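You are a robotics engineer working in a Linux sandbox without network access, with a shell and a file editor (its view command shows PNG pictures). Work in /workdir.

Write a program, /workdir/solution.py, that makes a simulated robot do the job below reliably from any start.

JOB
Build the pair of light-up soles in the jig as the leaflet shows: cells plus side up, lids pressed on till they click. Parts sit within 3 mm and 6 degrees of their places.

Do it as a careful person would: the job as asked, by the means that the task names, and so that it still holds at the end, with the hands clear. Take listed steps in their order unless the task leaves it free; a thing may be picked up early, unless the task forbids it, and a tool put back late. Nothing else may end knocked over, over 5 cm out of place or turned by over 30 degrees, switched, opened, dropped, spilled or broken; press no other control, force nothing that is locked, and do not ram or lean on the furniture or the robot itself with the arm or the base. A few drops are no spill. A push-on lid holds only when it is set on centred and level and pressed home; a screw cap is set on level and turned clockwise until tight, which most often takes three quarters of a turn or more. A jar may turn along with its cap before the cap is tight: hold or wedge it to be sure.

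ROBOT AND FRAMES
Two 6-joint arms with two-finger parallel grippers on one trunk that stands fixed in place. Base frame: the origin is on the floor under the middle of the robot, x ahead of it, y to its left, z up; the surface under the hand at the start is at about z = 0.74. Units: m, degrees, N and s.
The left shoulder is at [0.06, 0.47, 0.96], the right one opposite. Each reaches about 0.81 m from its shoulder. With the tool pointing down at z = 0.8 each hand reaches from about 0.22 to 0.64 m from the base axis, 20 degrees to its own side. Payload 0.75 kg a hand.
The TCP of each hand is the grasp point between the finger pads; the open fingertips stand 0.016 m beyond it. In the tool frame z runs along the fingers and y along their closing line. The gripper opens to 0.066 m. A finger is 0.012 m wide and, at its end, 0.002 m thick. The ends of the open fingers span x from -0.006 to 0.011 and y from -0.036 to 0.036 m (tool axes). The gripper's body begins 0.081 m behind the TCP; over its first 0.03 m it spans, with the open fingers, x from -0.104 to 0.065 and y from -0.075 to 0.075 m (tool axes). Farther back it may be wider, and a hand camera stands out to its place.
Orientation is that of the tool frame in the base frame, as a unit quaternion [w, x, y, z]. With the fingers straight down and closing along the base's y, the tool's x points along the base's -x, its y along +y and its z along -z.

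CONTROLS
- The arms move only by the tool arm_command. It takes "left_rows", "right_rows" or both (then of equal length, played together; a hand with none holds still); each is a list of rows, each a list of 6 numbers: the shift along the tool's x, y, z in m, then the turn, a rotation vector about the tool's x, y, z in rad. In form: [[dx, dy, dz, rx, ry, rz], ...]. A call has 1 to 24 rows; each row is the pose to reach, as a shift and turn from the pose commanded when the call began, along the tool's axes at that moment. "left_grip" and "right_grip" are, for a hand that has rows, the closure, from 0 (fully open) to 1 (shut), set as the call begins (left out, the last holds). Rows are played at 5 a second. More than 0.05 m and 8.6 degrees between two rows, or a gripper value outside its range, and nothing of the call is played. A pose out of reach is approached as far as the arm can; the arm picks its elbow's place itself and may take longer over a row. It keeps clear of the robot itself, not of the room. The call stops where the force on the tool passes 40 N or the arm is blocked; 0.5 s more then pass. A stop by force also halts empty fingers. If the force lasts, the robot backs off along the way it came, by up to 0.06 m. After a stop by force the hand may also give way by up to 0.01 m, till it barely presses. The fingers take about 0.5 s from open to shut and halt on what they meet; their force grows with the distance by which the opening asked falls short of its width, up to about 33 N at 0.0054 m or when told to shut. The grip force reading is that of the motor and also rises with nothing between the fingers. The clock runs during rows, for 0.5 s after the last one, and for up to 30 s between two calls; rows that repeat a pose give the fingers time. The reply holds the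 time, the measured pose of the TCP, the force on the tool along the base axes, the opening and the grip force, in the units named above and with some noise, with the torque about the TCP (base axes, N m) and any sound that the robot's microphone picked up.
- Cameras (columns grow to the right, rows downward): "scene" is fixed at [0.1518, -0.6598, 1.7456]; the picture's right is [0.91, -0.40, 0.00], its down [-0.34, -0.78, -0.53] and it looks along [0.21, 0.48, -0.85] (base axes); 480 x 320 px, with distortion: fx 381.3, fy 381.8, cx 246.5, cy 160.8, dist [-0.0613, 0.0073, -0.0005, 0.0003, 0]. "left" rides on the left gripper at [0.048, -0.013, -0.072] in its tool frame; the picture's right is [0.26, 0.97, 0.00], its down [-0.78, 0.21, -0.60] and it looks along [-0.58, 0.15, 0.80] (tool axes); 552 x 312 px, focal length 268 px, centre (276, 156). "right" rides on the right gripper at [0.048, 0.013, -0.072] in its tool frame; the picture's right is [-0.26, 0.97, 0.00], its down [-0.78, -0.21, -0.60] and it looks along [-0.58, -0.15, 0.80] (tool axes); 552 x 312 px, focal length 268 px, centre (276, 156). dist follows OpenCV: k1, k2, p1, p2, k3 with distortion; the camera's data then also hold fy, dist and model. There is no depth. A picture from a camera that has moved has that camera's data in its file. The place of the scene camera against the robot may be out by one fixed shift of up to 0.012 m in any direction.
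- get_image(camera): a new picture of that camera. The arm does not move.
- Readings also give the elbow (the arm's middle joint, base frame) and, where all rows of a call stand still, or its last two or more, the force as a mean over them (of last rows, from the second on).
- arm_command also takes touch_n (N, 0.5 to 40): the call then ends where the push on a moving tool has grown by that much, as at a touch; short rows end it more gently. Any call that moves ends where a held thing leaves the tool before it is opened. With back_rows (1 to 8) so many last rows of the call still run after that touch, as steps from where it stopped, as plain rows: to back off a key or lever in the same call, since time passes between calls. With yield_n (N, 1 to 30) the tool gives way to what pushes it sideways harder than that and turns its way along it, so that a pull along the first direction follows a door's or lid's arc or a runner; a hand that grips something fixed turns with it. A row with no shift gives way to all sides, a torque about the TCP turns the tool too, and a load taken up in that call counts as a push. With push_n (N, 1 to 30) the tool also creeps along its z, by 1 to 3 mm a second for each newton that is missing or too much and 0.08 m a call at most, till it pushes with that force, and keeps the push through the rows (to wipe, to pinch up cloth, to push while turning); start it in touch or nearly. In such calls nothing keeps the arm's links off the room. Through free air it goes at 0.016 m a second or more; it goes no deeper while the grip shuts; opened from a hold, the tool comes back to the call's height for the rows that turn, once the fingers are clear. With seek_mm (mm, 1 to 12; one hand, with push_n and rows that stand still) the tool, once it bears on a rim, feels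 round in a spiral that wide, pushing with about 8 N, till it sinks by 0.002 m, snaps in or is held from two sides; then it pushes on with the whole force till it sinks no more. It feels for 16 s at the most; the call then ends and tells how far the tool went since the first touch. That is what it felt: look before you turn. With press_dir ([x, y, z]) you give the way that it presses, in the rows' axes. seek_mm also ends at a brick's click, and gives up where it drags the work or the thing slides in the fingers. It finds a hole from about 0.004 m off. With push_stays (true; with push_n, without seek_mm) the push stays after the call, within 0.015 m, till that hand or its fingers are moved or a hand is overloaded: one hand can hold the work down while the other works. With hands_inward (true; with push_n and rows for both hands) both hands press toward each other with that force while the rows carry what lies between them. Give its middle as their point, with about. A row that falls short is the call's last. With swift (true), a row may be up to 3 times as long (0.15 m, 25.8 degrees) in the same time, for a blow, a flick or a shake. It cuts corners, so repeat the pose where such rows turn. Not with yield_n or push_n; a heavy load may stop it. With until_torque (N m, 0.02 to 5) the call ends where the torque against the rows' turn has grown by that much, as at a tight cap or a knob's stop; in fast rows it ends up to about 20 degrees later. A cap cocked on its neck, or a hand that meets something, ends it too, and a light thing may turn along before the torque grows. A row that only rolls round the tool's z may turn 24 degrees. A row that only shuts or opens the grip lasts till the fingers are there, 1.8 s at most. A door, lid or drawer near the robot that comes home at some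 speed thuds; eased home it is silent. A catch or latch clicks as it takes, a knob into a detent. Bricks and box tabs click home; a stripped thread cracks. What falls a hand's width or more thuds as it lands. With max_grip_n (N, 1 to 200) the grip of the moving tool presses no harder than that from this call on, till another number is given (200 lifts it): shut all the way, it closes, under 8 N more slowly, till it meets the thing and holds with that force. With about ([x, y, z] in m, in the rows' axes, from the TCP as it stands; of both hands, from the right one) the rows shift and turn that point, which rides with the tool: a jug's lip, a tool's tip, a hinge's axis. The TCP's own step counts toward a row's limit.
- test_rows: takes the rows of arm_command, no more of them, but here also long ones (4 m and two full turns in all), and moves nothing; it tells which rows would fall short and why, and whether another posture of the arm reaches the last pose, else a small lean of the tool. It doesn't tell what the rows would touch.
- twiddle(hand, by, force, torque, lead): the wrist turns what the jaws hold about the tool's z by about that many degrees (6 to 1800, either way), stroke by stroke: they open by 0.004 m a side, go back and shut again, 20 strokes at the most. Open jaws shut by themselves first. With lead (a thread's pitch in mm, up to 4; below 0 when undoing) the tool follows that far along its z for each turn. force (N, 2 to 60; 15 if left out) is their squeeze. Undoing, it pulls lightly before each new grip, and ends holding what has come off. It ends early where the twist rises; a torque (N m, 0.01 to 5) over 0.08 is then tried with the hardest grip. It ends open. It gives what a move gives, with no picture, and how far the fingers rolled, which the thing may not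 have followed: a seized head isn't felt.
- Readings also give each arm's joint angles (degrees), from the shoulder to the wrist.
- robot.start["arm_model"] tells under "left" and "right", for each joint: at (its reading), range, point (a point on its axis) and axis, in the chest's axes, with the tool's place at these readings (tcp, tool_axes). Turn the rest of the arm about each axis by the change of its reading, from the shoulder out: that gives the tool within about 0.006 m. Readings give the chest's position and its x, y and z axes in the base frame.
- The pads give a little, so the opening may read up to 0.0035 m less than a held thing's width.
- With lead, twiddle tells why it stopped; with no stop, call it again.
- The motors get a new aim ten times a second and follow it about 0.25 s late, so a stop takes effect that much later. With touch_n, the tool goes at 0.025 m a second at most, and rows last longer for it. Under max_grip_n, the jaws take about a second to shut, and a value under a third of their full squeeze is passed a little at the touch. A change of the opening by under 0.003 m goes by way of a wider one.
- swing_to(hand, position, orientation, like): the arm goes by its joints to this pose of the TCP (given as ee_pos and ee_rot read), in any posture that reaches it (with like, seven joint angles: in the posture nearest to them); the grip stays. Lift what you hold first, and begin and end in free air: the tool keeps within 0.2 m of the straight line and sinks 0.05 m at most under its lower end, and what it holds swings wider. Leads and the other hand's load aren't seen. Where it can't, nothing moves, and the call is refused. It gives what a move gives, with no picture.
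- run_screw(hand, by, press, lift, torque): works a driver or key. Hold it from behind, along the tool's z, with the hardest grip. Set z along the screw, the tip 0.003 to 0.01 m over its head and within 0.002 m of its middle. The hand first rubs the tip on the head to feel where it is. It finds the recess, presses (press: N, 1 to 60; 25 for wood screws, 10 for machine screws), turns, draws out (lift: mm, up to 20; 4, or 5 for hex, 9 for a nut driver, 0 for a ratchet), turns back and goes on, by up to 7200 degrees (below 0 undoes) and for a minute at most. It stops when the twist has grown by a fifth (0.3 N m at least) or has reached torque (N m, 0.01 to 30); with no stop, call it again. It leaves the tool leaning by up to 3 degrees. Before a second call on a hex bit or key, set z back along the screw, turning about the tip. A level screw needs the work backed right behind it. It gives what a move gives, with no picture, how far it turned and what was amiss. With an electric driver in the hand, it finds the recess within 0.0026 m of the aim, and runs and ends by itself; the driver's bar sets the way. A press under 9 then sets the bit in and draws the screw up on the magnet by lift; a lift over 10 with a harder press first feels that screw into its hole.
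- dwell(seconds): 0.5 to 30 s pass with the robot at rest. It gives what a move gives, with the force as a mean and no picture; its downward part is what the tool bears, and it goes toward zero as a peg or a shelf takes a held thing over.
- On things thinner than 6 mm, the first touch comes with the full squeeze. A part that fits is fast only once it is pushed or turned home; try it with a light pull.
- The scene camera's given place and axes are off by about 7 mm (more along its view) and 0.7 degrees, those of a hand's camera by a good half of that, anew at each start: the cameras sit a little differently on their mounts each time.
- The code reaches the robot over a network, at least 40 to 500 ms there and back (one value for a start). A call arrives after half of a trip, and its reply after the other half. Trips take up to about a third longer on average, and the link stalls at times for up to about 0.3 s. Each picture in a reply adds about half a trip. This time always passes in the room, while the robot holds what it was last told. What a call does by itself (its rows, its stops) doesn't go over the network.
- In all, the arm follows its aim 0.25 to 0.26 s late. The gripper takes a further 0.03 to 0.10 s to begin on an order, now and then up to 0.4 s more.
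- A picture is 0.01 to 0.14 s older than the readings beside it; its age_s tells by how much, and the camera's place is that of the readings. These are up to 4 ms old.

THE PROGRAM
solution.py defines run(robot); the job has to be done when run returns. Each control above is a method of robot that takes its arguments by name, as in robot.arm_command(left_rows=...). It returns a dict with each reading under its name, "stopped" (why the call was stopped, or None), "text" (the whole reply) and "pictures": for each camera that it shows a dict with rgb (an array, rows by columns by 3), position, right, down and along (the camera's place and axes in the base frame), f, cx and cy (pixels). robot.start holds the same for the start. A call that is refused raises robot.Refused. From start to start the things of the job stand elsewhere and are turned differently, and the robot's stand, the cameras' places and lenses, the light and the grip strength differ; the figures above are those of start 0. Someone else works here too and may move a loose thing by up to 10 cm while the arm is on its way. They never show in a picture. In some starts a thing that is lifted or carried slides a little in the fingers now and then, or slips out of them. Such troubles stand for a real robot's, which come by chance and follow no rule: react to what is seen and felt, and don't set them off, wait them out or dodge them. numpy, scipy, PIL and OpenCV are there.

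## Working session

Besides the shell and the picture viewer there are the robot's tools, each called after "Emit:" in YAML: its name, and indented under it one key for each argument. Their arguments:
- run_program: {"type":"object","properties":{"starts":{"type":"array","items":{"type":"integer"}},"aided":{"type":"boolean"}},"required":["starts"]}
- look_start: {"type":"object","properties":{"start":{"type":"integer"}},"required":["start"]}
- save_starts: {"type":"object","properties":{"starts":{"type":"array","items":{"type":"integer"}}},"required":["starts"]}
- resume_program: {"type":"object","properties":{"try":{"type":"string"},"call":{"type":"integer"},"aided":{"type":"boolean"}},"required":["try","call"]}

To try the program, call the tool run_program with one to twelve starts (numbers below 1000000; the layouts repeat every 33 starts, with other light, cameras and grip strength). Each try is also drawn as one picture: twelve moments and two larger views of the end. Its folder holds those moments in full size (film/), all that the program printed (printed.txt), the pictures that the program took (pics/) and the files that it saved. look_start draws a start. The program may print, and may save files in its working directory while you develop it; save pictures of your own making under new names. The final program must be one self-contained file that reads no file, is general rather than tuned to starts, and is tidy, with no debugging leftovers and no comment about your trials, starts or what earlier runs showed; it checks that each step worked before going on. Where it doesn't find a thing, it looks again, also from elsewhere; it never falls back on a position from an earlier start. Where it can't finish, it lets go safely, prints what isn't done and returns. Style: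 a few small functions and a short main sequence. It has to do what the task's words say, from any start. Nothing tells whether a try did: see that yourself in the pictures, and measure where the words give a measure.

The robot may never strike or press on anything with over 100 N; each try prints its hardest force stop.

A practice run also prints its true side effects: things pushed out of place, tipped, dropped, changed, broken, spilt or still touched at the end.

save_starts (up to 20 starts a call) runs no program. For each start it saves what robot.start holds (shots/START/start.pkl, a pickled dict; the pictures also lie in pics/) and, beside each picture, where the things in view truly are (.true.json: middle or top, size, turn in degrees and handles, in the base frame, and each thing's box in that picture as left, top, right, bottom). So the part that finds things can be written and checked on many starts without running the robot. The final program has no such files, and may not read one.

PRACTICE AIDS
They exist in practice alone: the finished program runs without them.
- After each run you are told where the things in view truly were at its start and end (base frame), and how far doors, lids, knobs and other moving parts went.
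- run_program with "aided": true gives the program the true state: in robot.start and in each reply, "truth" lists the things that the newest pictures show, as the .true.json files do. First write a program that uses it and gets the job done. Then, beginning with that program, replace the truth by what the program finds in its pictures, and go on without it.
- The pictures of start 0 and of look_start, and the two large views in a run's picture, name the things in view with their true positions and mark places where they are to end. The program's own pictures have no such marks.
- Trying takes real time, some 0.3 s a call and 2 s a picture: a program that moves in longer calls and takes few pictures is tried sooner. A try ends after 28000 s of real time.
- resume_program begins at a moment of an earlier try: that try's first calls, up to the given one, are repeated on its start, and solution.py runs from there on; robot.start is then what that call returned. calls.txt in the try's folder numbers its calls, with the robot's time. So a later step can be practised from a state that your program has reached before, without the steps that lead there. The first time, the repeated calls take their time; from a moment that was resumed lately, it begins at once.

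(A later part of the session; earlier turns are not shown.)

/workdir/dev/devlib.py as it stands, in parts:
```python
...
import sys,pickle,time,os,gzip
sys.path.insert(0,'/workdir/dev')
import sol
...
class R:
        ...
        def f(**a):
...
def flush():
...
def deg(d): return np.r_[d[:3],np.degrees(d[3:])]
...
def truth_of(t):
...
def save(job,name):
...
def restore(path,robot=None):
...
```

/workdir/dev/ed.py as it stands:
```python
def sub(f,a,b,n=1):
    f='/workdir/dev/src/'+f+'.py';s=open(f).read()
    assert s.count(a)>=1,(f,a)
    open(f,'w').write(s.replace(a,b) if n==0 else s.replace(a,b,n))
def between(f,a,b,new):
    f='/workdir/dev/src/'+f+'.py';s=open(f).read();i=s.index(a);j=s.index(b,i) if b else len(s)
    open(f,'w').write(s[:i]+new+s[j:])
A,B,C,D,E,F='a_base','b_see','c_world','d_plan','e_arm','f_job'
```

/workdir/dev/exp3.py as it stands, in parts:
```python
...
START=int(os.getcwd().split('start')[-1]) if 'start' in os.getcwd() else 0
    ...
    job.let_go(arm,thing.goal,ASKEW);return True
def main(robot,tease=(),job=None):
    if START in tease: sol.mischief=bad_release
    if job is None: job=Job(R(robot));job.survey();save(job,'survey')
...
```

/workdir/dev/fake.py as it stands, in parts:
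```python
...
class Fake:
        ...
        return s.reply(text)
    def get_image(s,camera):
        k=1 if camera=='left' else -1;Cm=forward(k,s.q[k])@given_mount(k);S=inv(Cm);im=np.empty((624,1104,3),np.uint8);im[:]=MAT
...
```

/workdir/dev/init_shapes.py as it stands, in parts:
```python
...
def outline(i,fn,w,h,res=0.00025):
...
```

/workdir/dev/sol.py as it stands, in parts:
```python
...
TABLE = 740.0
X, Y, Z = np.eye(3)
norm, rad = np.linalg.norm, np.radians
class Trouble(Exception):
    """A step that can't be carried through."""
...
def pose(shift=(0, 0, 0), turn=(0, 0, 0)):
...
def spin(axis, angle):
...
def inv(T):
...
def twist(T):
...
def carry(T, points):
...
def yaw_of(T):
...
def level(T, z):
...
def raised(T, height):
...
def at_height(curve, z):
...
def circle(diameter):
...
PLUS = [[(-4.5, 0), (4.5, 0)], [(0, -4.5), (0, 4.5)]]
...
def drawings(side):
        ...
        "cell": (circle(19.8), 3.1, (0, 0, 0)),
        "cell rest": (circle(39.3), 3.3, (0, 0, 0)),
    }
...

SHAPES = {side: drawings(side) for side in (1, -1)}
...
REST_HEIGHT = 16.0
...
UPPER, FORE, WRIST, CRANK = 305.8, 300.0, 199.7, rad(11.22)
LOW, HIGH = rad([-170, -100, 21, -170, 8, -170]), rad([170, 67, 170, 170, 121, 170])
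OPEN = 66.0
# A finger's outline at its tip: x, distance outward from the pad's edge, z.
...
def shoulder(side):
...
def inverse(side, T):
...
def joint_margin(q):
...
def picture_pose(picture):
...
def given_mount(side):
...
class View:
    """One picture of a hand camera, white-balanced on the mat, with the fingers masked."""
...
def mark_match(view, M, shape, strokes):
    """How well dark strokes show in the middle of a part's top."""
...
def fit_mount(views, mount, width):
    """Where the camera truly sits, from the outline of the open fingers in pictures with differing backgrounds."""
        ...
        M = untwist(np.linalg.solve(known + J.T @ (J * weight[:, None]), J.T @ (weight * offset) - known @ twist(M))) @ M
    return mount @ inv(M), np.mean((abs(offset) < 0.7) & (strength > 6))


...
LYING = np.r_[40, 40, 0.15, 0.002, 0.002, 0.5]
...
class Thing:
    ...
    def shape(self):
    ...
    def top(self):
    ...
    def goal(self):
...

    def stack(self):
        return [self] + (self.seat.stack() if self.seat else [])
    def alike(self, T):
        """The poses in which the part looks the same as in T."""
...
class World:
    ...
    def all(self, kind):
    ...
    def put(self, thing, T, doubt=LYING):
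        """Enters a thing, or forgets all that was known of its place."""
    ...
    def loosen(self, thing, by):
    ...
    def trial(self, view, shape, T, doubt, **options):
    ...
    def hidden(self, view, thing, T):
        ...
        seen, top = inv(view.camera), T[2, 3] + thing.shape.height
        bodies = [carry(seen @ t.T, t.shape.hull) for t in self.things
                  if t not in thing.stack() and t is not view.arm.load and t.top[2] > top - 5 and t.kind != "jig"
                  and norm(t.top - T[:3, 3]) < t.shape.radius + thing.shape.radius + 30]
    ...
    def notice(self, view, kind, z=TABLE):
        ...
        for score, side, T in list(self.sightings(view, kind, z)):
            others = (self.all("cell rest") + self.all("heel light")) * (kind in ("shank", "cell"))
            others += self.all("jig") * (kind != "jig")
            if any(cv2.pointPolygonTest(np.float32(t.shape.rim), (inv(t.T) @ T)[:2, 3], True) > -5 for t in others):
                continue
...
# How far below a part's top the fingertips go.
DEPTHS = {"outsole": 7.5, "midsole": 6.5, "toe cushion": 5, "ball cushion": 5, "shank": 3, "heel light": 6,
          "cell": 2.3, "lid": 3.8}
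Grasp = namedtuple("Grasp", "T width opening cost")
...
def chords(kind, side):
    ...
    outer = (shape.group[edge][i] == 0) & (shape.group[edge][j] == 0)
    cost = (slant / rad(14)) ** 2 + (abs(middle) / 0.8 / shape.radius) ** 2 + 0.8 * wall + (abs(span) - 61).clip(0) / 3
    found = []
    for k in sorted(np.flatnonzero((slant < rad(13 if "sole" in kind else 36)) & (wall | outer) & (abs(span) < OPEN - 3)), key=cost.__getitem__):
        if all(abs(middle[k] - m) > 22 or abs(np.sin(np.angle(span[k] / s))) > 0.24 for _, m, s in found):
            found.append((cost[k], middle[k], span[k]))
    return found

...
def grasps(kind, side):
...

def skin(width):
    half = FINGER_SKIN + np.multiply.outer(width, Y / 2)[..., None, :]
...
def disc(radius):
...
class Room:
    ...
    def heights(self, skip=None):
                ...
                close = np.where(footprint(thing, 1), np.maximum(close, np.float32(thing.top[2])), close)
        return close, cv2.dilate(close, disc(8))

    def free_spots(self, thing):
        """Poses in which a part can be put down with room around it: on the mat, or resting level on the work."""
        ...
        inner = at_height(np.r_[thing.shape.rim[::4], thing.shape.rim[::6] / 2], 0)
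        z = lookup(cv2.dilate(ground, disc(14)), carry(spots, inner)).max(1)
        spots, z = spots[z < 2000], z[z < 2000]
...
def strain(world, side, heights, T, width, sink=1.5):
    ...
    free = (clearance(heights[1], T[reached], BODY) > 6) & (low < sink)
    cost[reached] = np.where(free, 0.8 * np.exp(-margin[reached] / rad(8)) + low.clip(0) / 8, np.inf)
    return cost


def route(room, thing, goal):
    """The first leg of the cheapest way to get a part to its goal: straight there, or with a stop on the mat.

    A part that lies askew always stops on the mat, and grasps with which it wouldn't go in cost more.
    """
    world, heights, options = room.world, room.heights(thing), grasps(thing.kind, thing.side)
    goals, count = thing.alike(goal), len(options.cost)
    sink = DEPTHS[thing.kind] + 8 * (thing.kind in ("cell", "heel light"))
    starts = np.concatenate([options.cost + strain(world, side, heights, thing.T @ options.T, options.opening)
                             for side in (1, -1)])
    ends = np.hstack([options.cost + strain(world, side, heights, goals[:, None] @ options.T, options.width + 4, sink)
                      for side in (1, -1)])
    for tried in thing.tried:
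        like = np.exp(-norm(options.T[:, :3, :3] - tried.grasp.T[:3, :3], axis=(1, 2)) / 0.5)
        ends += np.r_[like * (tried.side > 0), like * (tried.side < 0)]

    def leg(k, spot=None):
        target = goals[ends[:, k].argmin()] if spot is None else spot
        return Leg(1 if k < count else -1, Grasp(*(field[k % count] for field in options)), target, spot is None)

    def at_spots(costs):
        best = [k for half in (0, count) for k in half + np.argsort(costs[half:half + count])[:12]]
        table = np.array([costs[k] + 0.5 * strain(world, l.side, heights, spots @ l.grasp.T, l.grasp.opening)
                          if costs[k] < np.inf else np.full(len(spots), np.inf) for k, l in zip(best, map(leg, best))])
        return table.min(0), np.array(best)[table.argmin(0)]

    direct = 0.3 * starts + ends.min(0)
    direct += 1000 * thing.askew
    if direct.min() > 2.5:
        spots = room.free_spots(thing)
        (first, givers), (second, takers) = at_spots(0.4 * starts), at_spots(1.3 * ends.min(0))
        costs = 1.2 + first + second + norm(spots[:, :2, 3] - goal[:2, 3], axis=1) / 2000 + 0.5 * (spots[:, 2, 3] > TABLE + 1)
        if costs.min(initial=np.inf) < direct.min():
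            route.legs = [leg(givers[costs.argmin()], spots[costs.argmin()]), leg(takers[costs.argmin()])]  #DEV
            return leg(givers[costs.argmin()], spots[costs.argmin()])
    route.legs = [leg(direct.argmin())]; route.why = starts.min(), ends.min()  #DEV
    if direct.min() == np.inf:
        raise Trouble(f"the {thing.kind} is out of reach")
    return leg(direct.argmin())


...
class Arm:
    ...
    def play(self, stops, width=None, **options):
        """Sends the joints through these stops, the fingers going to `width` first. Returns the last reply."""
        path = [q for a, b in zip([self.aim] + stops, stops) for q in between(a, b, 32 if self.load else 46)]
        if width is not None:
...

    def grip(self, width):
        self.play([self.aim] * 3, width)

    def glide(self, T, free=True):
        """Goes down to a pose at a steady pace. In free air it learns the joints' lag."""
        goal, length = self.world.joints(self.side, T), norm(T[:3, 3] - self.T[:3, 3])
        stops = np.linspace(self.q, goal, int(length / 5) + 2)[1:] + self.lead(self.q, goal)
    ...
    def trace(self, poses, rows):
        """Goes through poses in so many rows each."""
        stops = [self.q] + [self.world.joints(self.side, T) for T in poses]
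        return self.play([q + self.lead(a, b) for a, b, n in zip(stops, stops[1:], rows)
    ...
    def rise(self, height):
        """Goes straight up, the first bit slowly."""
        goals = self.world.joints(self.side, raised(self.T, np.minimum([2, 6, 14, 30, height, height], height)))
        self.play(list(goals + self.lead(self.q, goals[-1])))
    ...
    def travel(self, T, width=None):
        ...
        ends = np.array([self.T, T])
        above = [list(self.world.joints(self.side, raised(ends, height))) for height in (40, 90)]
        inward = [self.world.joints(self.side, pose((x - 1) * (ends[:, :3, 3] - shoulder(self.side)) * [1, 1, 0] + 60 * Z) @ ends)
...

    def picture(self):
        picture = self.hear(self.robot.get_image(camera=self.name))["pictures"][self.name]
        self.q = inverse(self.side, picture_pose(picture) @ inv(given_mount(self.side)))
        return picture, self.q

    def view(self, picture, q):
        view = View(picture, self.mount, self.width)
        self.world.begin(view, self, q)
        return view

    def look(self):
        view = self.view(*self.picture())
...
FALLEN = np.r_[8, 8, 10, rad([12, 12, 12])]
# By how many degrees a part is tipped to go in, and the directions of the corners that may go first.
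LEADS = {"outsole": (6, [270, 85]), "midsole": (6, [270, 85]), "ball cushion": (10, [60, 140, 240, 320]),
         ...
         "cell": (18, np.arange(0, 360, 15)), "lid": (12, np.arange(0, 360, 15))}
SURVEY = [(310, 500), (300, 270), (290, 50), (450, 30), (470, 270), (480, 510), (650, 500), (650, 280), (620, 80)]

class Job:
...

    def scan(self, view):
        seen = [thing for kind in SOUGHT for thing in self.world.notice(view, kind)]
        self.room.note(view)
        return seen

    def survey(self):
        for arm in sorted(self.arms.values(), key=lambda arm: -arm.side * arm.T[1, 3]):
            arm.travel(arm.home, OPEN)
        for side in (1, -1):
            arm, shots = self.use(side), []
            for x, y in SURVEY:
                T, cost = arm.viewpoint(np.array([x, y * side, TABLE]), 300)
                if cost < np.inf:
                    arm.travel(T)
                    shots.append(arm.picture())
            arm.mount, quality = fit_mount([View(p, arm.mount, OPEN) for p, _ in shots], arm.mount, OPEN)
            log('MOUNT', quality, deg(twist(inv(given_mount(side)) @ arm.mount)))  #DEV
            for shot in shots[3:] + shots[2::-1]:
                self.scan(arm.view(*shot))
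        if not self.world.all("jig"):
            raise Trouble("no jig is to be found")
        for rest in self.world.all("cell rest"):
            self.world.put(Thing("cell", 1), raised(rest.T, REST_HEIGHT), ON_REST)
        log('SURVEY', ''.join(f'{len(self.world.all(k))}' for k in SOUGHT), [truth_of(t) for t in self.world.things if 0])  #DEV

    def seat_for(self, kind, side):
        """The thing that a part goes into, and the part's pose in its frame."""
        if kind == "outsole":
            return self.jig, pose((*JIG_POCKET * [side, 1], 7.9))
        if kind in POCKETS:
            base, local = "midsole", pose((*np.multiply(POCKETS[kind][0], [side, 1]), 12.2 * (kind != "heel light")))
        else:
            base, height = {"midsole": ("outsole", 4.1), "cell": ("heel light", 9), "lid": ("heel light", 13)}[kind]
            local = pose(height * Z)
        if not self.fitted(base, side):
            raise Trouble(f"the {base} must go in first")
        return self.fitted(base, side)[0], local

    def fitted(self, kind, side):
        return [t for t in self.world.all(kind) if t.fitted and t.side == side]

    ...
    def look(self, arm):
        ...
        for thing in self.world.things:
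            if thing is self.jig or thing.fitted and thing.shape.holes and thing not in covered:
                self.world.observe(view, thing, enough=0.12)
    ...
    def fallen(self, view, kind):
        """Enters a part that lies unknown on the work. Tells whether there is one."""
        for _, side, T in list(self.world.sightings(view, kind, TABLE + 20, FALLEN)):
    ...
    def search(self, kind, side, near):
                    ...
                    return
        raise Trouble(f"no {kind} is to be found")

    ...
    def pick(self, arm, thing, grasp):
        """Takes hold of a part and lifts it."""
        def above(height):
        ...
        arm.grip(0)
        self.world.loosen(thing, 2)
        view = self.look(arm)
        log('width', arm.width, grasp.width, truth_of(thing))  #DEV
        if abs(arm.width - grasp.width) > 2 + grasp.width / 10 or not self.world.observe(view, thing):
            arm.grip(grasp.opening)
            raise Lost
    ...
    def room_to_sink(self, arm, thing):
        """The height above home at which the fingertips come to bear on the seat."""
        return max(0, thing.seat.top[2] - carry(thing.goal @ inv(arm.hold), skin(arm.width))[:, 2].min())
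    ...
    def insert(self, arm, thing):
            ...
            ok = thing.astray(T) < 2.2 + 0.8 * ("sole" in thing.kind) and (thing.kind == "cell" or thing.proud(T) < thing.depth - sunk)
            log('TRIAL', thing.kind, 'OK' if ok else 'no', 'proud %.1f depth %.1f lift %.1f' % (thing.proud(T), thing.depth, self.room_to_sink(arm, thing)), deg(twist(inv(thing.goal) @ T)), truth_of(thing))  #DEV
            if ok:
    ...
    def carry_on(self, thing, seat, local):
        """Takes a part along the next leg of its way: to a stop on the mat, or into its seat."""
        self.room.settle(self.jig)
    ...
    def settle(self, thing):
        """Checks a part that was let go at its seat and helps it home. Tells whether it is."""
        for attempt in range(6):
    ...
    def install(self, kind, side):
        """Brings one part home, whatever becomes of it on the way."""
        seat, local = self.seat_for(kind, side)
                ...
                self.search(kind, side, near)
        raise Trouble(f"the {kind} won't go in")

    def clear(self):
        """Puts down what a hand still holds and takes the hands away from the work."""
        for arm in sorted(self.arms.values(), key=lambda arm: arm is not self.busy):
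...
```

```bash
cd /workdir; cp -r dev/src dev/src_018; python3 - <<'E'
import sys;sys.path.insert(0,'/workdir/dev')
from ed import *
# ---- limits
sub(A,'''LOW, HIGH = rad([-170, -100, 21, -170, 8, -170]), rad([170, 67, 170, 170, 121, 170])
''','''# The joints' ranges for planning, and for commands.
LOW, HIGH = rad([-170, -100, 27, -168, 12, -168]), rad([170, 69, 170, 168, 121, 168])
ENDS = rad([[-174, -103, 15, -174, 2, -174], [174, 69.8, 177, 174, 125.5, 174]])
''')
sub(B,'''    return mount @ inv(M), np.mean((abs(offset) < 0.7) & (strength > 6))
''','''    fit_mount.quality = np.mean((abs(offset) < 0.7) & (strength > 6))  #DEV
    return mount @ inv(M)
''')
# ---- world
sub(C,'''    def stack(self):''','''    def covers(self, T, margin=5):
        """Whether a place lies within the thing's outline."""
        return cv2.pointPolygonTest(np.float32(self.shape.rim), (inv(self.T) @ T)[:2, 3], True) > -margin

    def stack(self):''')
sub(C,'''            if any(cv2.pointPolygonTest(np.float32(t.shape.rim), (inv(t.T) @ T)[:2, 3], True) > -5 for t in others):''',
'''            if any(t.covers(T) for t in others):''')
sub(C,'''            others = (self.all("cell rest") + self.all("heel light")) * (kind in ("shank", "cell"))
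''','''            others = (self.all("cell rest") + self.all("heel light") + self.all("midsole")) * (kind in ("shank", "cell"))
''')
sub(C,'''        bodies = [carry(seen @ t.T, t.shape.hull) for t in self.things
''','''        bodies = [carry(seen @ t.T, t.shape.hull) for t in self.things * (not thing.askew)
''')
# ---- planning
sub(D,'''"shank": 3, "heel light": 6,
          "cell": 2.3, "lid": 3.8}''','''"shank": 3.5, "heel light": 6,
          "cell": 4.2, "lid": 3.8}
# By how many degrees a part is tipped to go in, and the directions of the corners that may go first.
LEADS = {"outsole": (6, [270, 85]), "midsole": (6, [270, 85]), "ball cushion": (10, [60, 140, 240, 320]),
         "toe cushion": (10, [90, 220, 340]), "heel light": (8, [45, 135, 225, 315]), "lid": (12, range(0, 360, 15))}''')
between(D,'''    cost = (slant / rad(14))''','''        if all(abs(middle''','''    cost = (slant / rad(14)) ** 2 + (abs(middle) / 0.8 / shape.radius) ** 2 + 0.8 * wall + (abs(span) - 61).clip(0) / 3
    cost += 2 * (kind == "heel light") * (abs(span) > 40)
    square = (slant < rad(13 if "sole" in kind else 7)) & (wall | outer) & (abs(span) < OPEN - 3)
    found = []
    for k in sorted(np.flatnonzero(square), key=cost.__getitem__):
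''')
sub(D,'''def skin(width):''','''def leads(thing):
    return [np.array([np.cos(a) * thing.side, np.sin(a), 0]) for a in rad(LEADS[thing.kind][1])]


def tipped(thing, way):
    """A part's pose against home, with the corner that lies this way in its place and the rest tipped up."""
    rim = at_height(thing.shape.rim * (0.8 if thing.kind == "lid" else 1), 0)
    corner = rim[np.argmax(rim @ way)]
    return pose(corner) @ spin(np.cross(Z, way), rad(LEADS[thing.kind][0])) @ pose(-corner)


def skin(width):''')
sub(D,'''        return close, cv2.dilate(close, disc(8))''','''        for rest in self.world.all("cell rest"):
            post = area(rest.T, at_height(circle(10), 0))
            close[post] = close[post].clip(TABLE + REST_HEIGHT)
        return close, cv2.dilate(close, disc(8))''')
sub(D,'def free_spots(self, thing):','def free_spots(self, thing, room=14):')
sub(D,'disc(14)','disc(room)')
sub(D,'''    cost[reached] = np.where(free, 0.8 * np.exp(-margin[reached] / rad(8)) + low.clip(0) / 8, np.inf)
''','''    cramped = 0.8 * np.exp(-margin[reached] / rad(8)) + 4 * np.exp(-margin[reached] / rad(1.5))
    cost[reached] = np.where(free, cramped + low.clip(0) / 8, np.inf)
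''')
between(D,'def route(',None,'''def route(room, thing, goal):
    """The first leg of the cheapest way to get a part to its goal: straight there, or with a stop on the mat.

    A part that lies askew always stops on the mat, and grasps that have failed cost more.
    """
    world, heights, options = room.world, room.heights(thing), grasps(thing.kind, thing.side)
    goals, count = thing.alike(goal), len(options.cost)
    doubts = np.zeros(2 * count)
    for tried in thing.tried:
        like = np.exp(-norm(options.T[:, :3, :3] - tried.grasp.T[:3, :3], axis=(1, 2)) / 0.5)
        doubts += 2 * np.r_[like * (tried.side > 0), like * (tried.side < 0)]

    def costs_at(poses, widths, sink):
        return doubts + np.hstack([options.cost + strain(world, side, heights, poses[:, None] @ options.T, widths, sink)
                                   for side in (1, -1)])

    def leg(k, spot=None):
        target = goals[ends[:, k].argmin()] if spot is None else spot
        return Leg(1 if k < count else -1, Grasp(*(field[k % count] for field in options)), target, spot is None)

    def at_spots(costs, spots, breadth):
        best = np.array([k for half in (0, count) for k in half + np.argsort(costs[half:half + count])[:breadth]])
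        table = np.full((len(best), len(spots)), np.inf)
        for row, cost, (side, grasp, _, _) in zip(table, costs[best], map(leg, best)):
            near = (norm(spots[:, :3, 3] - shoulder(side), axis=1) < 830) & (cost < np.inf)
            row[near] = cost + 0.5 * strain(world, side, heights, spots[near] @ grasp.T, grasp.opening)
        return table.min(0), best[table.argmin(0)]

    sink = DEPTHS[thing.kind] + 8 * (thing.kind in ("cell", "heel light"))
    starts = costs_at(thing.T[None], options.opening, 1.5 + thing.askew * DEPTHS[thing.kind] / 3)[0]
    ends = costs_at(goals, options.width + 4, sink)
    if "cushion" in thing.kind:
        tips = goal @ np.array([tipped(thing, way) for way in leads(thing)])
        ends = np.minimum(ends, 3 + costs_at(tips, options.width + 4, sink).min(0))
    direct = 0.3 * starts + ends.min(0) + 1000 * thing.askew
    cheapest, first_leg = direct.min(), leg(direct.argmin())
    route.legs = [first_leg]  #DEV
    for enough, space, breadth in ((2.5, 14, 12), (7, 8, 70)):
        spots = room.free_spots(thing, space) if cheapest > enough else []
        if len(spots):
            (first, givers), (second, takers) = (at_spots(c, spots, breadth) for c in (0.4 * starts, 1.3 * ends.min(0)))
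            costs = 2.6 - space / 10 + first + second + 0.5 * (spots[:, 2, 3] > TABLE + 1)
            costs += norm(spots[:, :2, 3] - goal[:2, 3], axis=1) / 2000
            costs += 3 * (norm(spots[:, :2, 3] - thing.T[:2, 3], axis=1) < 10)
            if costs.min() < cheapest:
                cheapest, first_leg = costs.min(), leg(givers[costs.argmin()], spots[costs.argmin()])
                route.legs = [first_leg, leg(takers[costs.argmin()])]  #DEV
    route.why = cheapest, starts.min(), ends.min()  #DEV
    if cheapest == np.inf:
        raise Trouble(f"the {thing.kind} is out of reach")
    return first_leg


def somersault(room, cell):
    """The leg that takes a cell with the hand leaning one way and stands it on its edge with the hand leaning the other."""
    heights, spots, found = room.heights(cell), room.free_spots(cell, 40), []
    spots = spots[spots[:, 2, 3] < TABLE + 1][::5] @ spin(Z, yaw_of(cell.T))
    for grasp in (Grasp(*fields) for fields in zip(*grasps("cell", 1)) if abs(fields[0][2, 0]) > 0.55):
        upright = raised(spots @ spin(grasp.T[:3, 1], rad(84) * np.sign(grasp.T[2, 0])), cell.shape.radius - 1.5)
        for side in (1, -1):
            cost = grasp.cost + strain(room.world, side, heights, (cell.T @ grasp.T)[None], grasp.opening)[0]
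            if cost < np.inf:
                costs = cost + strain(room.world, side, heights, upright @ grasp.T, grasp.opening)
                found.append((costs.min(), Leg(side, grasp, upright[costs.argmin()], False)))
    cost, leg = min(found, key=lambda f: f[0], default=(np.inf, None))
    if cost == np.inf:
        raise Trouble("the cell can't be turned plus side up")
    return leg
''')
# ---- arm
sub(E,'''        path = [q for a, b in zip([self.aim] + stops, stops)''','''        stops = list(np.clip(stops, *ENDS))
        path = [q for a, b in zip([self.aim] + stops, stops)''')
sub(E,'''    def grip(self, width):
        self.play([self.aim] * 3, width)
''','''    def grip(self, width, force=200):
        self.play([self.aim] * 3, width, max_grip_n=force)

    def empty(self):
        self.read(self.hear(self.robot.dwell(seconds=0.5)))
        return self.width < 1.2

    def joints(self, T):
        """The joints for a pose near the present one."""
        return self.q + (self.world.joints(self.side, T) - self.q + np.pi) % (2 * np.pi) - np.pi
''')
sub(E,'goal, length = self.world.joints(self.side, T),','goal, length = self.joints(T),')
sub(E,'[self.world.joints(self.side, T) for T in poses]','[self.joints(T) for T in poses]')
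sub(E,'goals = self.world.joints(self.side, raised(self.T, np.minimum','goals = self.joints(raised(self.T, np.minimum')
sub(E,'above = [list(self.world.joints(self.side, raised(ends, height)))','above = [list(self.world.joints(self.side, raised(ends, height)))')
between(E,'    def picture(self):','    def view(','''    def picture(self):
        """A picture taken with the hand at rest, and the joints then."""
        for _ in range(4):
            before, picture = self.T, self.hear(self.robot.get_image(camera=self.name))["pictures"][self.name]
            self.q = inverse(self.side, picture_pose(picture) @ inv(given_mount(self.side)))
            if norm((self.T - before)[:3, 3]) > 0.7: log('moving', norm((self.T - before)[:3, 3]))  #DEV
            if norm((self.T - before)[:3, 3]) < 1.5:
                break
        return picture, self.q

''')
# ---- job
between(F,'# By how many degrees a part is tipped','SURVEY =','')
between(F,'    def scan(self','    def seat_for','''    def scan(self, view):
        seen = [thing for kind in SOUGHT for thing in self.world.notice(view, kind)]
        for shank in self.loose("shank", 1):
            if not shank.askew and any(t.covers(shank.T, -5) for t in self.world.all("midsole")):
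                self.world.things.remove(shank)
        self.room.note(view)
        return seen

    def glances(self, points, distance):
        """Pictures of one place after another, each from another side than the last."""
        views = []
        for point in np.array(points, float):
            arm = self.viewer(point)
            T, cost = arm.viewpoint(point, distance, 0, views)
            if cost < np.inf:
                arm.travel(T, OPEN)
                views = [self.look(arm)]
                yield views[0]

    def survey(self):
        for arm in sorted(self.arms.values(), key=lambda arm: -arm.side * arm.T[1, 3]):
            arm.travel(arm.home, OPEN)
        for side in (1, -1):
            arm, shots = self.use(side), []
            for x, y in SURVEY:
                T, cost = arm.viewpoint(np.array([x, y * side, TABLE]), 300)
                if cost < np.inf:
                    arm.travel(T)
                    shots.append(arm.picture())
            arm.mount = fit_mount([View(p, arm.mount, OPEN) for p, _ in shots], arm.mount, OPEN)
            log('MOUNT', fit_mount.quality, deg(twist(inv(given_mount(side)) @ arm.mount)))  #DEV
            for shot in shots[3:] + shots[2::-1]:
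                self.scan(arm.view(*shot))
        log('SURVEY', ''.join(f'{len(self.world.all(k))}' for k in SOUGHT))  #DEV
        more = self.glances([(x + 50, (y + 110) * side, TABLE) for side in (-1, 1) for x, y in SURVEY[::-1]], 260)
        while any(len(self.world.all(kind)) < 2 - (kind == "jig") for kind in SOUGHT) and (view := next(more, None)):
            self.scan(view)
        if not self.world.all("jig"):
            raise Trouble("no jig is to be found")
        for rest in self.world.all("cell rest"):
            self.world.put(Thing("cell", 1), raised(rest.T, REST_HEIGHT), ON_REST)
        log('SURVEY', ''.join(f'{len(self.world.all(k))}' for k in SOUGHT))  #DEV

''')
sub(F,'if thing is self.jig or thing.fitted','if thing.kind == "jig" or thing.fitted')
between(F,'''        if thing.kind == "cell": log('PLUS\'''','    def cells(','''        return share > 0.6

    def plus_up(self, cell):
        """Looks for the plus on a cell."""
        for view in self.glances([cell.top] * 3, 140):
            if not cell.seat and not self.world.observe(view, cell):
                raise Lost
            match = max(mark_match(view, inv(view.camera) @ T, cell.shape, PLUS) for T in cell.alike(cell.T)[:9])
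            log('PLUS', match, truth_of(cell))  #DEV
            if match > 0.36:
                return True
        return False

    def fallen(self, view, kind):
        """Enters a part that lies unknown on the work. Tells whether there is one."""
        for _, side, T in list(self.world.sightings(view, kind, TABLE + 24, FALLEN)):
            thing = Thing(kind, side)
            thing.askew = True
            if self.jig.covers(T, thing.shape.radius) and all(norm((t.T - T)[:2, 3]) > 10 for t in self.world.all(kind)):
                leans = spin(at_height(circle(2), 0), min(0.4, 15 / thing.shape.radius))
                if self.triangulate(thing, [T, raised(T, 8), raised(T, -8), *(level(T, TABLE + 26) @ leans)], FALLEN / 2):
                    return True
                self.world.things.remove(thing)
        return False

''')
between(F,'    def search(','    # ------------------------------------------------------------ carrying','''    def search(self, kind, side, near):
        """Looks for a part that is missing, from the place where it was last known outward."""
        spots = sorted(([x, y * s, TABLE] for x, y in SURVEY for s in (1, -1)), key=lambda p: norm(p - near))
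        known = set(self.loose(kind, side))
        for view in self.glances([near, near, self.jig.top, self.jig.top] + spots + [near] * 2, 280):
            self.scan(view)
            if kind == "cell":
                self.cells(view)
            if set(self.loose(kind, side)) - known or self.fallen(view, kind) and set(self.loose(kind, side)) - known:
                return
        if not self.loose(kind, side):
            raise Trouble(f"no {kind} is to be found")

''')
between(F,'    def cells(','    def search(','''    def cells(self, view):
        """Enters the cells that a picture shows on the rests or on the mat."""
        self.world.notice(view, "cell")
        for rest in self.world.all("cell rest"):
            T, share, count = self.world.trial(view, SHAPES[1]["cell"], raised(rest.T, REST_HEIGHT), ON_REST)
            if share > 0.6 and count > 25 and all(norm((t.T - T)[:2, 3]) > 15 for t in self.world.all("cell")):
                self.world.put(Thing("cell", 1), T, ON_REST)

''')
sub(F,'''        seen = [thing for kind in SOUGHT for thing in self.world.notice(view, kind)]
''','''        for kind in SOUGHT:
            self.world.notice(view, kind)
''')
sub(F,'''        self.room.note(view)
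        return seen
''','''        self.room.note(view)
''')
sub(F,'''    def pick(self, arm, thing, grasp):
        """Takes hold of a part and lifts it."""
''','''    def pick(self, thing, leg):
        """Takes hold of a part and lifts it. Returns the arm."""
        arm, grasp = self.use(leg.side), leg.grasp

''')
sub(F,'''        arm.grip(0)
''','''        arm.grip(0, 15 if thing.kind == "cell" else 200)
''')
sub(F,'''            arm.grip(grasp.opening)
            raise Lost''','''            arm.grip(grasp.opening)
            thing.tried.append(leg)
            raise Lost''')
sub(F,'''        arm.rise(55)
        arm.look()
''','''        arm.rise(55)
        arm.look()
        return arm
''')
between(F,'    def room_to_sink','    # ------------------------------------------------------------ seeing','''    def unload(self, arm):
        """Lets go, low over a free spot of the mat, of a part whose place in the fingers isn't known."""
        with suppress(Lost):
            if not arm.empty():
                poses = raised(self.room.free_spots(arm.load, 20), 2) @ inv(arm.grasped)
                costs = strain(self.world, arm.side, self.room.heights(arm.load), poses, arm.width + 8)
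                T = poses[np.argmin(costs + norm((poses - arm.T)[:, :3, 3], axis=1) / 200 + poses[:, 2, 3] / 5)]
                arm.travel(raised(T, 55))
                arm.glide(T, free=False)
        arm.load = None
        arm.grip(arm.width + 12)

    def turn_over(self, cell):
        """Stands a cell on its edge, drags it past upright and lets it fall on its other face."""
        leg = somersault(self.room, cell)
        log('TURN', leg.side, np.degrees(np.arcsin(leg.grasp.T[2, 0])), leg.target[:3, 3])  #DEV
        arm = self.pick(cell, leg)
        T, ahead = leg.target @ inv(arm.hold), leg.target[:3, 2] * [1, 1, 0]
        arm.travel(raised(T, 55))
        for height in (22, 0):
            arm.glide(raised(T, height), free=height > 0)
        arm.trace([pose(6 * ahead - Z) @ T, pose(13 * ahead - 5 * Z) @ T], [5, 5])
        self.let_go(arm, level(pose(13 * ahead) @ leg.target, TABLE), LYING)
        raise Lost

    def room_to_sink(self, arm, thing):
        """The height above home at which the fingertips come to bear on the seat."""
        return max(0, thing.seat.top[2] - carry(thing.goal @ inv(arm.hold), skin(arm.width))[:, 2].min())

    def descend(self, arm, thing, local, allowance=(0, 0, 0)):
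        """Brings the held part down to a pose that is given against its home, looking on the way."""
        arm.travel(raised(thing.goal @ local, 55) @ inv(arm.hold))
        self.look(arm)
        arm.glide(raised(thing.goal @ local, 24) @ inv(arm.hold))
        self.look(arm)
        arm.glide(pose(allowance) @ thing.goal @ local @ inv(arm.hold), free=False)

    def hook_in(self, arm, thing, attempt):
        """Dips a corner of the held part into the seat and draws it against the walls.

        Then lays the part level, if the arm can. Tells whether it did.
        """
        depth, heights = thing.depth, self.room.heights(thing)

        def hand(shift, local=np.eye(4)):
            return thing.goal @ pose(shift) @ local @ inv(arm.hold)

        def cost(way):
            T = hand(depth * Z, tipped(thing, way))
            fingers = carry(T, skin(arm.width))[:, 2].min() - thing.seat.top[2]
            reach = norm(carry(T, 16 * Z[None]) - carry(thing.goal, thing.shape.radius * way[None]))
            return strain(self.world, arm.side, heights, T[None], arm.width, 20)[0] + max(0, 4 - fingers) / 2 + reach / 80

        ways = sorted(leads(thing), key=cost)
        way = ways[attempt % 2] if cost(ways[1]) < cost(ways[0]) + 1 else ways[0]
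        self.descend(arm, thing, pose((depth - 4.5) * Z - 3 * way) @ tipped(thing, way))
        log('hook', way, deg(twist(inv(thing.goal) @ arm.T @ arm.hold)))  #DEV
        poses = [hand(3 * way + (depth - 5.5) * Z, tipped(thing, way))]
        levelled = joint_margin(arm.joints(hand(0 * Z))) > 0
        if levelled:
            poses += [hand(2 * way + (depth - 6) * Z), hand(0.5 * way + (min(depth - 4.5, self.room_to_sink(arm, thing)) - 3) * Z)]
        arm.trace(poses + [raised(poses[-1], -0.5)], [5, 8, 4, 2])
        self.stirred(thing)
        return levelled

    def insert(self, arm, thing):
        """Works the held part into its seat, or sets a thin one over it, to drop in. Tells whether that went well."""
        allowance = np.zeros(3)
        for attempt in range(4):
            levelled = thing.kind in LEADS and self.hook_in(arm, thing, attempt)
            if thing.kind not in LEADS:
                self.descend(arm, thing, pose((self.room_to_sink(arm, thing) - 1) * Z), allowance)
            if self.clicked(thing):
                return True
            self.look(arm)
            T = arm.T @ arm.hold
            if levelled:
                sunk = np.clip((thing.depth - self.room_to_sink(arm, thing)) / 3, 0.8, 3)
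                ok = thing.astray(T) < 2.2 + 0.8 * ("sole" in thing.kind) and thing.proud(T) < thing.depth - sunk
            else:
                ok = thing.astray(T) < 1.3 + 0.5 * attempt
            log('TRIAL', thing.kind, 'OK' if ok else 'no', 'proud %.1f depth %.1f lift %.1f' % (thing.proud(T), thing.depth, self.room_to_sink(arm, thing)), deg(twist(inv(thing.goal) @ T)), truth_of(thing), '' if levelled else 'unlevelled')  #DEV
            if ok:
                return True
            allowance[:2] -= 0.5 * np.clip((T - thing.goal)[:2, 3], -4, 4)
            arm.rise(thing.depth + 45)
        return False

    def carry_on(self, thing, seat, local):
        """Takes a part along the next leg of its way: to a stop on the mat, or into its seat."""
        self.room.settle(self.jig)
        if thing.kind == "cell" and not thing.askew and not (self.plus_up(thing) and not flipper(thing)):  #DEV
            self.turn_over(thing)  #DEV
        #FINAL if thing.kind == "cell" and not thing.askew and not self.plus_up(thing):
        #FINAL     self.turn_over(thing)
        leg, origin = route(self.room, thing, seat.T @ local), thing.T
        log('LEG', thing.kind, thing.side, leg.side, leg.last, leg.grasp.width, np.degrees(np.arcsin(leg.grasp.T[2, 0])), leg.target[:3, 3], 'cost', route.why[0])  #DEV
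        arm = self.pick(thing, leg)
        if not leg.last:
            return self.set_down(arm, leg.target)
        thing.seat, thing.local = seat, local @ spin(Z, yaw_of(inv(seat.T @ local) @ leg.target))
        if mischief(self, arm, thing): return  #DEV
        try:
            went_in = self.insert(arm, thing)
        except Lost:
            if not (went_in := arm.empty()):
                raise
        if went_in:
            return self.let_go(arm, thing.goal, ASKEW)
        thing.seat = None
        thing.tried.append(leg)
        self.set_down(arm, origin)

''')
sub(E,"log = note = print; mischief = lambda *a: False  #DEV","log = note = print; mischief = flipper = lambda *a: False  #DEV")
between(F,'    def inspect(','    def fingertips(','''    def inspect(self, thing):
        """Finds how a part lies at its seat: home, on top, twisted, with one side on the rim, or as it last did."""
        rim, starts = at_height(thing.shape.rim, 0), [pose(), pose(thing.depth * Z), inv(thing.goal) @ thing.T]
        starts += [pose(thing.depth * Z, turn / thing.shape.radius * Z) for turn in (-6, 6)]
        for way in at_height(circle(4) / 2, 0):
            low, length = rim[np.argmin(rim @ way)], np.ptp(rim @ way)
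            for lift in (0, thing.depth / 3)[:1 + (thing.depth > 12)]:
                lean = spin(np.cross(way, Z), min(thing.depth / length, 0.45))
                starts.append(pose(low + 2 * way + lift * Z) @ lean @ pose(-low))
        if not self.triangulate(thing, thing.goal @ np.array(starts), ASKEW * 0.6):
            raise Lost

''')
sub(F,'def nudge(self, thing):','def nudge(self, thing, extra):')
sub(F,'np.r_[edge[:2], floor + 0.5]','np.r_[edge[:2], floor + np.clip((edge[2] - floor) / 4, 0.5, 3)]')
sub(F,'-(6 + np.clip(over[i], 1, 5)) * way','-(6 + extra + np.clip(over[i], 1, 5)) * way')
sub(F,"log('NUDGE', thing.kind, way, over[i], front)","log('NUDGE', thing.kind, way, over[i], front, extra)")
sub(F,'start = arm.aim - self.world.joints(arm.side, T)','start = arm.aim - arm.joints(T)')
sub(F,'start + self.world.joints(arm.side, raised(T,','start + arm.joints(raised(T,')
between(F,'    def settle(','def run(','''    def settle(self, thing):
        """Checks a part that was let go at its seat and helps it home. Tells whether it is."""
        extra, before = 0, np.inf
        for attempt in range(6):
            if not self.clicked(thing):
                self.inspect(thing)
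            astray, proud = thing.astray(thing.T), thing.proud(thing.T)
            extra, before = extra + 3 * (proud > before - 1), proud
            if thing.kind == "lid" and not self.clicked(thing) and astray < 2 and attempt % 2 == 0:
                self.press(thing)
            elif self.clicked(thing) or thing.kind != "lid" and proud < min(thing.depth / 2, 3) and astray < 2.5:
                self.world.put(thing, level(thing.T, thing.goal[2, 3]), np.r_[0.6, 0.6, LYING[2:5], 0.6 / thing.shape.radius])
                thing.fitted = True
                return True
            elif astray > 7 or attempt == 5 or extra > 9:
                break
            else:
                self.nudge(thing, extra)
        thing.seat, thing.askew = None, True
        return False

    def install(self, kind, side):
        """Brings one part home, whatever becomes of it on the way."""
        seat, local = self.seat_for(kind, side)
        thing, tried = None, []
        if kind == "lid" and not self.fitted("cell", side):
            raise Trouble("the cell must go in first")
        for _ in range(14):
            if thing is None:
                if not self.loose(kind, side):
                    self.search(kind, side, self.jig.top)
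                thing = max(self.loose(kind, side), key=lambda t: (t.askew, t.T[1, 3] * side))
                thing.side, thing.tried = side, tried
            try:
                self.carry_on(thing, seat, local)
                if thing.seat and self.settle(thing):
                    break
            except Lost:
                log('LOST', kind, truth_of(thing))  #DEV
                near = thing.T
                if self.busy.load:
                    self.unload(self.busy)
                    near = self.busy.T
                self.world.things.remove(thing)
                thing = None
                self.search(kind, side, np.r_[near[:2, 3], TABLE])
        else:
            raise Trouble(f"the {kind} won't go in")
        if kind == "cell" and not self.plus_up(thing):
            raise Trouble("the cell shows no plus")

    def clear(self):
        """Puts down what a hand still holds and takes the hands away from the work."""
        for arm in sorted(self.arms.values(), key=lambda arm: arm is not self.busy):
            with suppress(Trouble, arm.robot.Refused):
                if arm.load:
                    self.unload(arm)
                arm.travel(arm.home, OPEN)


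''')
E
cat > dev/mk.sh <<'E'
cat /workdir/dev/src/*.py > /workdir/dev/sol.py
grep -v "#DEV" /workdir/dev/sol.py | sed 's/#FINAL //' > /workdir/dev/final.py
E
sh dev/mk.sh; python3 - <<'E'
import sys;sys.path.insert(0,'/workdir/dev')
from devlib import *
for k in ORDER[2:]:
    print(k,[(float(round(c,1)),round(abs(m)),float(round(abs(sp),1)),round(np.degrees(np.angle(sp))%180)) for c,m,sp in chords(k,1)][:8])
import time
for run,pk,kind,side in(('018_start8','cell-1','lid',1),('018_start22','ballcushion1','ball cushion',-1),('018_start3','midsole1','midsole',1),('018_start10','toecushion1','toe cushion',-1)):
    job=restore(f'runs/{run}/{pk}.pkl.gz');t=max(job.loose(kind,side),key=lambda t:t.T[1,3]);job.room.settle(job.jig)
    seat,local=job.seat_for(kind,side);t0=time.time()
    try: route(job.room,t,seat.T@local)
    except Trouble as e: print(e)
    print(run,np.array(route.why),[(l.side,round(l.grasp.width),round(np.degrees(np.arcsin(l.grasp.T[2,0]))),l.target[:3,3].round().tolist()) for l in route.legs],round(time.time()-t0,1))
job=restore('runs/018_start10/cell1.pkl.gz');c=job.loose('cell',1)[0];c.T=level(c.T,TABLE);c.T[:2,3]+=(0,45);t0=time.time();l=somersault(job.room,c);print(l.side,np.degrees(np.arcsin(l.grasp.T[2,0])),l.target,(l.target@l.grasp.T)[:3,2],time.time()-t0)
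E
```

```text
ball cushion [(0.0, 1, 52.0, 172), (0.0, 0, 26.4, 104)]
toe cushion [(0.0, 4, 29.9, 104), (0.1, 5, 49.0, 25)]
shank [(0.0, 0, 39.8, 90), (0.0, 0, 16.0, 3)]
heel light [(0.0, 1, 36.9, 90), (0.0, 1, 30.9, 0), (2.0, 0, 44.7, 128), (2.0, 0, 44.7, 52)]
cell [(0.0, 0, 19.8, 30), (0.0, 0, 19.8, 153), (0.0, 0, 19.8, 87), (0.0, 0, 19.8, 105), (0.0, 0, 19.8, 48), (0.0, 0, 19.8, 135), (0.0, 0, 19.8, 12), (0.0, 0, 19.8, 171)]
lid [(0.0, 0, 25.3, 2), (0.0, 0, 25.3, 92), (0.0, 0, 25.3, 126), (0.0, 0, 25.3, 36), (0.0, 0, 25.3, 147), (0.0, 0, 25.3, 57), (0.1, 1, 25.2, 164), (0.1, 1, 25.2, 109)]
018_start8 [4.9 8.8 0. ] [(1, 25, -42, [420.0, 285.0, 740.0]), (1, 25, 6, [426.0, 78.0, 765.0])] 0.6
the ball cushion is out of reach
018_start22 [inf inf 0.4] [(1, 52, -42, [523.0, 115.0, 764.0])] 4.6
018_start3 [2.5 0.2 0.2] [(-1, 56, 6, [340.0, 85.0, 740.0]), (1, 56, 6, [532.0, 221.0, 752.0])] 3.2
018_start10 [10.3  0.1  6.8] [(1, 30, 6, [380.0, 35.0, 740.0]), (-1, 30, 36, [607.0, -26.0, 764.0])] 6.9Traceback (most recent call last):
  File "<stdin>", line 12, in <module>
  File "/workdir/dev/sol.py", line 917, in somersault
    raise Trouble("the cell can't be turned plus side up")
sol.Trouble: the cell can't be turned plus side up
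```

```bash
cd /workdir; python3 - <<'E'
import sys;sys.path.insert(0,'/workdir/dev')
from ed import *
sub(D,'rad(84) * np.sign','-rad(84) * np.sign')
sub(D,'''    cost += 2 * (kind == "heel light") * (abs(span) > 40)
    square = (slant < rad(13 if "sole" in kind else 7)) &''','''    cost += 2 * (kind == "heel light") * (abs(span) > 40) + 4 * (slant > rad(7)) * ("sole" not in kind)
    square = (slant < rad(13 if "sole" in kind else 20)) &''')
sub(F,'''        self.world.loosen(thing, 2)
        view = self.look(arm)
        log('width', arm.width, grasp.width, truth_of(thing))  #DEV
        if abs(arm.width - grasp.width) > 2 + grasp.width / 10 or not self.world.observe(view, thing):
''','''        view = self.look(arm)
        log('width', arm.width, grasp.width, truth_of(thing))  #DEV
        if abs(arm.width - grasp.width) > 2 + grasp.width / 10 or not self.refind(view, thing):
''')
sub(F,'''    def pick(self''','''    def refind(self, view, thing):
        """Finds a part again that the fingers may have pushed or turned."""
        for by in (2, 6):
            self.world.loosen(thing, by)
            if self.world.observe(view, thing):
                return True
        return False

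    def pick(self''')
sub(F,'''        ways = sorted(leads(thing), key=cost)
''','''        ways = sorted(leads(thing), key=cost)
        if cost(ways[0]) == np.inf:
            raise Lost
''')
E
sh dev/mk.sh; python3 - <<'E'
import sys;sys.path.insert(0,'/workdir/dev')
from devlib import *
import time
for run,pk,kind,side in(('018_start22','ballcushion1','ball cushion',-1),('018_start10','toecushion1','toe cushion',-1)):
    job=restore(f'runs/{run}/{pk}.pkl.gz');t=max(job.loose(kind,side),key=lambda t:t.T[1,3]);job.room.settle(job.jig)
    seat,local=job.seat_for(kind,side);t0=time.time()
    try: route(job.room,t,seat.T@local)
    except Trouble as e: print(e)
    print(run,np.array(route.why),[(l.side,round(l.grasp.width),round(np.degrees(np.arcsin(l.grasp.T[2,0]))),l.target[:3,3].round().tolist()) for l in route.legs],round(time.time()-t0,1))
job=restore('runs/018_start10/cell1.pkl.gz');c=job.loose('cell',1)[0];c.T=level(c.T,TABLE);c.T[:2,3]+=(0,45);t0=time.time();l=somersault(job.room,c);print(l.side,np.degrees(np.arcsin(l.grasp.T[2,0])),l.target,(l.target@l.grasp.T)[:3,2],time.time()-t0)
E
cat > dev/exp4.py <<'E'
from devlib import *
def main(robot):
    job=Job(R(robot));job.survey();save(job,'survey');flush()
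E
cat > solution.py <<'E'
import sys; sys.path.insert(0,'/workdir/dev')
from exp4 import *
def run(robot): main(robot)
E
sed -n 1,40p dev/t6.py
```

```text
018_start22 [ 6.4 11.3  0.4] [(1, 60, -42, [340.0, 135.0, 740.0]), (1, 52, 6, [523.0, 115.0, 764.0])] 1.7
018_start10 [10.3  0.1  6.8] [(1, 30, 6, [380.0, 35.0, 740.0]), (-1, 30, 36, [607.0, -26.0, 764.0])] 12.4
-1 -42.000000000000014 [[   0.3   -0.4    0.9  340. ]
 [   0.7   -0.6   -0.5 -315. ]
 [   0.7    0.7    0.1  748.4]
 [   0.     0.     0.     1. ]] [-0.6  0.3 -0.7] 0.43563175201416016
import sys;sys.path.insert(0,'dev')
from sol import *;import pickle,time
np.set_printoptions(precision=1,suppress=True,linewidth=200)
TR=pickle.load(open('dev/truth.pkl','rb'));J=pickle.load(open('dev/jigs.pkl','rb'))
def build(s):
    w=World();jig=Thing('jig',1);w.put(jig,pose((*J[s],TABLE),-np.pi/2*Z))
    for o in TR[s]:
        n=o['name'];side=-1 if n.startswith('right') else 1;k=n.replace('left ','').replace('right ','');k={'coin cell':'cell','cell lid':'lid'}.get(k,k)
        T=pose((o['centre'][0]*1000,o['centre'][1]*1000,TABLE),rad(o['yaw'])*Z)
        if k=='cell': w.put(Thing('cell rest',1),T);T=raised(T,16)
        if 'leaf' not in k: w.put(Thing(k,side),T)
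    r=Room(w);x,y=GRID[...,0]-J[s][0],GRID[...,1]-J[s][1]
    r.mat=(x>-250)&(abs(y)<640)&~((x>220)&(abs(y)<220))&(np.hypot(x-360,y-450)>40)&(x<420)
    r.settle(jig)
    return w,r,jig
def goal(jig,kind,side):
    T=jig.T@pose((JIG_POCKET[0]*side,JIG_POCKET[1],7.9))
    if kind=='outsole': return T
    T=T@pose(4.2*Z)
    if kind=='midsole': return T
    at=POCKETS[kind if kind in POCKETS else 'heel light'][0]
    return T@pose((at[0]*side,at[1],{'heel light':0,'cell':8.8,'lid':12}.get(kind,12.2)))
def lean(g): return np.degrees(np.arcsin(g.T[2,0]))
if __name__=='__main__':
  for s in map(int,sys.argv[1:]) if len(sys.argv)>1 else range(33):
    w,r,jig=build(s);t0=time.time();msg=''
    for kind in('outsole','midsole','ball cushion','toe cushion','shank','heel light','cell','lid'):
        ts=sorted([t for t in w.things if t.kind==kind],key=lambda t:-t.T[1,3])
        for i,t in enumerate(ts):
            side=t.side if kind in HANDED else (1,-1)[i]
            G=goal(jig,kind,side)
            try: route(r,t,G);legs=route.legs
            except Trouble: legs=[]
            if not legs or max(l.grasp.cost for l in legs)>2: msg+=f' {kind[:3]}{side}'+''.join('LR'[l.side<0]+(f'{lean(l.grasp):.0f}w{l.grasp.width:.0f}' if l.grasp.cost>2 else '') for l in legs)+('!!!%s%s'%(t.T[:2,3],np.array(route.why)) if not legs else '')
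            t.T=G
    print(s,J[s],msg,round(time.time()-t0))
```

```bash
cd /workdir; python3 - <<'E'
import re
s=open('dev/exp3.py').read()
s=s.replace('''def main(robot,tease=(),job=None):
''','''DONE=[]
def flip_once(thing):
    if thing.side in DONE: return False
    DONE.append(thing.side);return True
def main(robot,tease=(),job=None,flip=()):
    if START in flip: sol.flipper=flip_once
''')
open('dev/exp3.py','w').write(s)
s=open('dev/t6.py').read()
s=s.replace("if not legs or max(l.grasp.cost for l in legs)>2:","if not legs or route.why[0]>5:").replace("(x>-250)","(x>-243)")
open('dev/t6.py','w').write(s)
E
grep -n "def \|class " dev/fake.py | head -30; (timeout 560 python3 dev/t6.py > /tmp/t6.txt 2>&1 &) ; sed -i 's/def get_image/def dwell(s,seconds): return s.arm_command(left_rows=[[0]*6])\n    def get_image/' dev/fake.py; grep -n "def arm_command" dev/fake.py; timeout 560 python3 dev/fake.py 1 0.03 2>&1 | tail -22 | cut -c1-150; cat /tmp/t6.txt | awk 'NF>5'
```

```text
7:class Refused(Exception): pass
8:class Fake:
10:    def __init__(s,n,drop=0,seed=0):
12:        def add(k,side,T): t=Thing(k,side);t.T=T;s.things.append(t)
20:    def reply(s,text,stopped=None):
25:    def goals(s,t):
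31:    def fall(s,t):
35:    def arm_command(s,**a):
64:    def get_image(s,camera):
66:        def px(P): return np.int32((536*P[:,:2]/P[:,2:].clip(3)+[551.5,311.5]).clip(-9000,9000)*8)
67:        def fill(P,c,hull=False,on=None):
87:    def score(s): return [t.kind for t in s.things if t.kind not in('jig','cell rest') and min(norm((G-t.T)[:3,3]) for G in s.goals(t))>.1],len(s.snapped)
35:    def arm_command(s,**a):
Not done: the left toe cushion, as the toe cushion won't go in.
1 left: (['toe cushion', 'ball cushion'], 2) 1350.4000000001295 347.5847885608673
8 (485, 25)  lid1!!![665.  75.][inf inf 0.1] 16
10 (535, 25)  toe-1LR toe1RL 25
22 (485, 175)  bal-1!!![671. 140.][inf inf 0.4] 14
```

```bash
cd /workdir; python3 dev/lg.py fake1 0 9999 'LEG|FAKE|LOST|TROUBLE|TRIAL|inspect|PLUS' | grep -E "toe|ball|PLUS" | cut -c1-120 | head -32
```

```text
306 LEG ball 1 1 True 26 -0 [464 176 764] cost 0
322 TRIAL ball OK proud -1.2 depth 5.9 lift 1.1 [-0.2 -0.3 -1.3 0.1 -0 0.] <465 178 z23-32 y-90 t0> 
331 inspect ball 8.7/8.7 [0.2 0.1 -0.4 -1.5 0.4 -0.1] proud 0.17 <465 178 z24-33 y-89 t0>
331 LEG ball -1 -1 False 26 6 [280 -15 740.] cost 1
348 LEG ball -1 1 True 52 6 [463 72 764] cost 0
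359 FAKE DROP ball [392.9 29.8 770.]
372 inspect ball 9.7/9.7 [0 0.1 -3.4 0.4 0.2 -0.] proud -3.20 <393 30 z30-39 y-1 t0>
372 LEG toe 1 1 True 49 -0 [501 176 764] cost 0
381 FAKE DROP toe [410.9 22.4 779.]
392 inspect toe 0.0/1.3 [2.9 -0.2 6.4 -0.1 -1.3 -11.2] proud 6.97 <411 22 z39-48 y-87 t0>
392 LOST toe <411 22 z39-48 y-87 t0>
401 inspect toe 6.0/9.3 [-2 1.7 3.1 0.6 0.8 -0.3] proud None <411 22 z39-48 y-87 t0>
401 LEG toe 1 1 False 29 6 [460 285 740.] cost 1
411 FAKE DROP toe [433 60.6 770.]
412 LOST toe <433 61 z30-39 y-123 t0>
424 inspect toe 9.4/9.4 [0.1 -0.3 -0.8 -3.8 -1.1 0.4] proud None <433 61 z30-39 y-123 t0>
424 LEG toe 1 1 False 29 6 [460 285 740.] cost 1
443 LEG toe 1 1 True 29 -0 [501 176 764] cost 0
452 FAKE DROP toe [483 253.7 752.8]
463 inspect toe 0.1/1.5 [0.3 1.9 4.4 -2.8 2.6 0.9] proud 6.29 <483 254 z13-22 y111 t0>
463 LOST toe <483 254 z13-22 y111 t0>
465 LEG toe 1 1 True 29 6 [501 176 764] cost 0
468 LOST toe <483 254 z13-22 y111 t0>
470 LEG toe 1 1 False 30 -6 [460 285 740.] cost 3
473 LOST toe <483 254 z13-22 y111 t0>
475 LEG toe 1 1 True 29 -12 [501 176 764] cost 1
477 LOST toe <483 254 z13-22 y111 t0>
479 LEG toe 1 1 False 30 6 [460 285 740.] cost 3
481 LOST toe <483 254 z13-22 y111 t0>
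483 LEG toe 1 1 False 30 6 [460 285 740.] cost 3
485 LOST toe <483 254 z13-22 y111 t0>
487 LEG toe 1 1 False 30 6 [460 285 740.] cost 3
```

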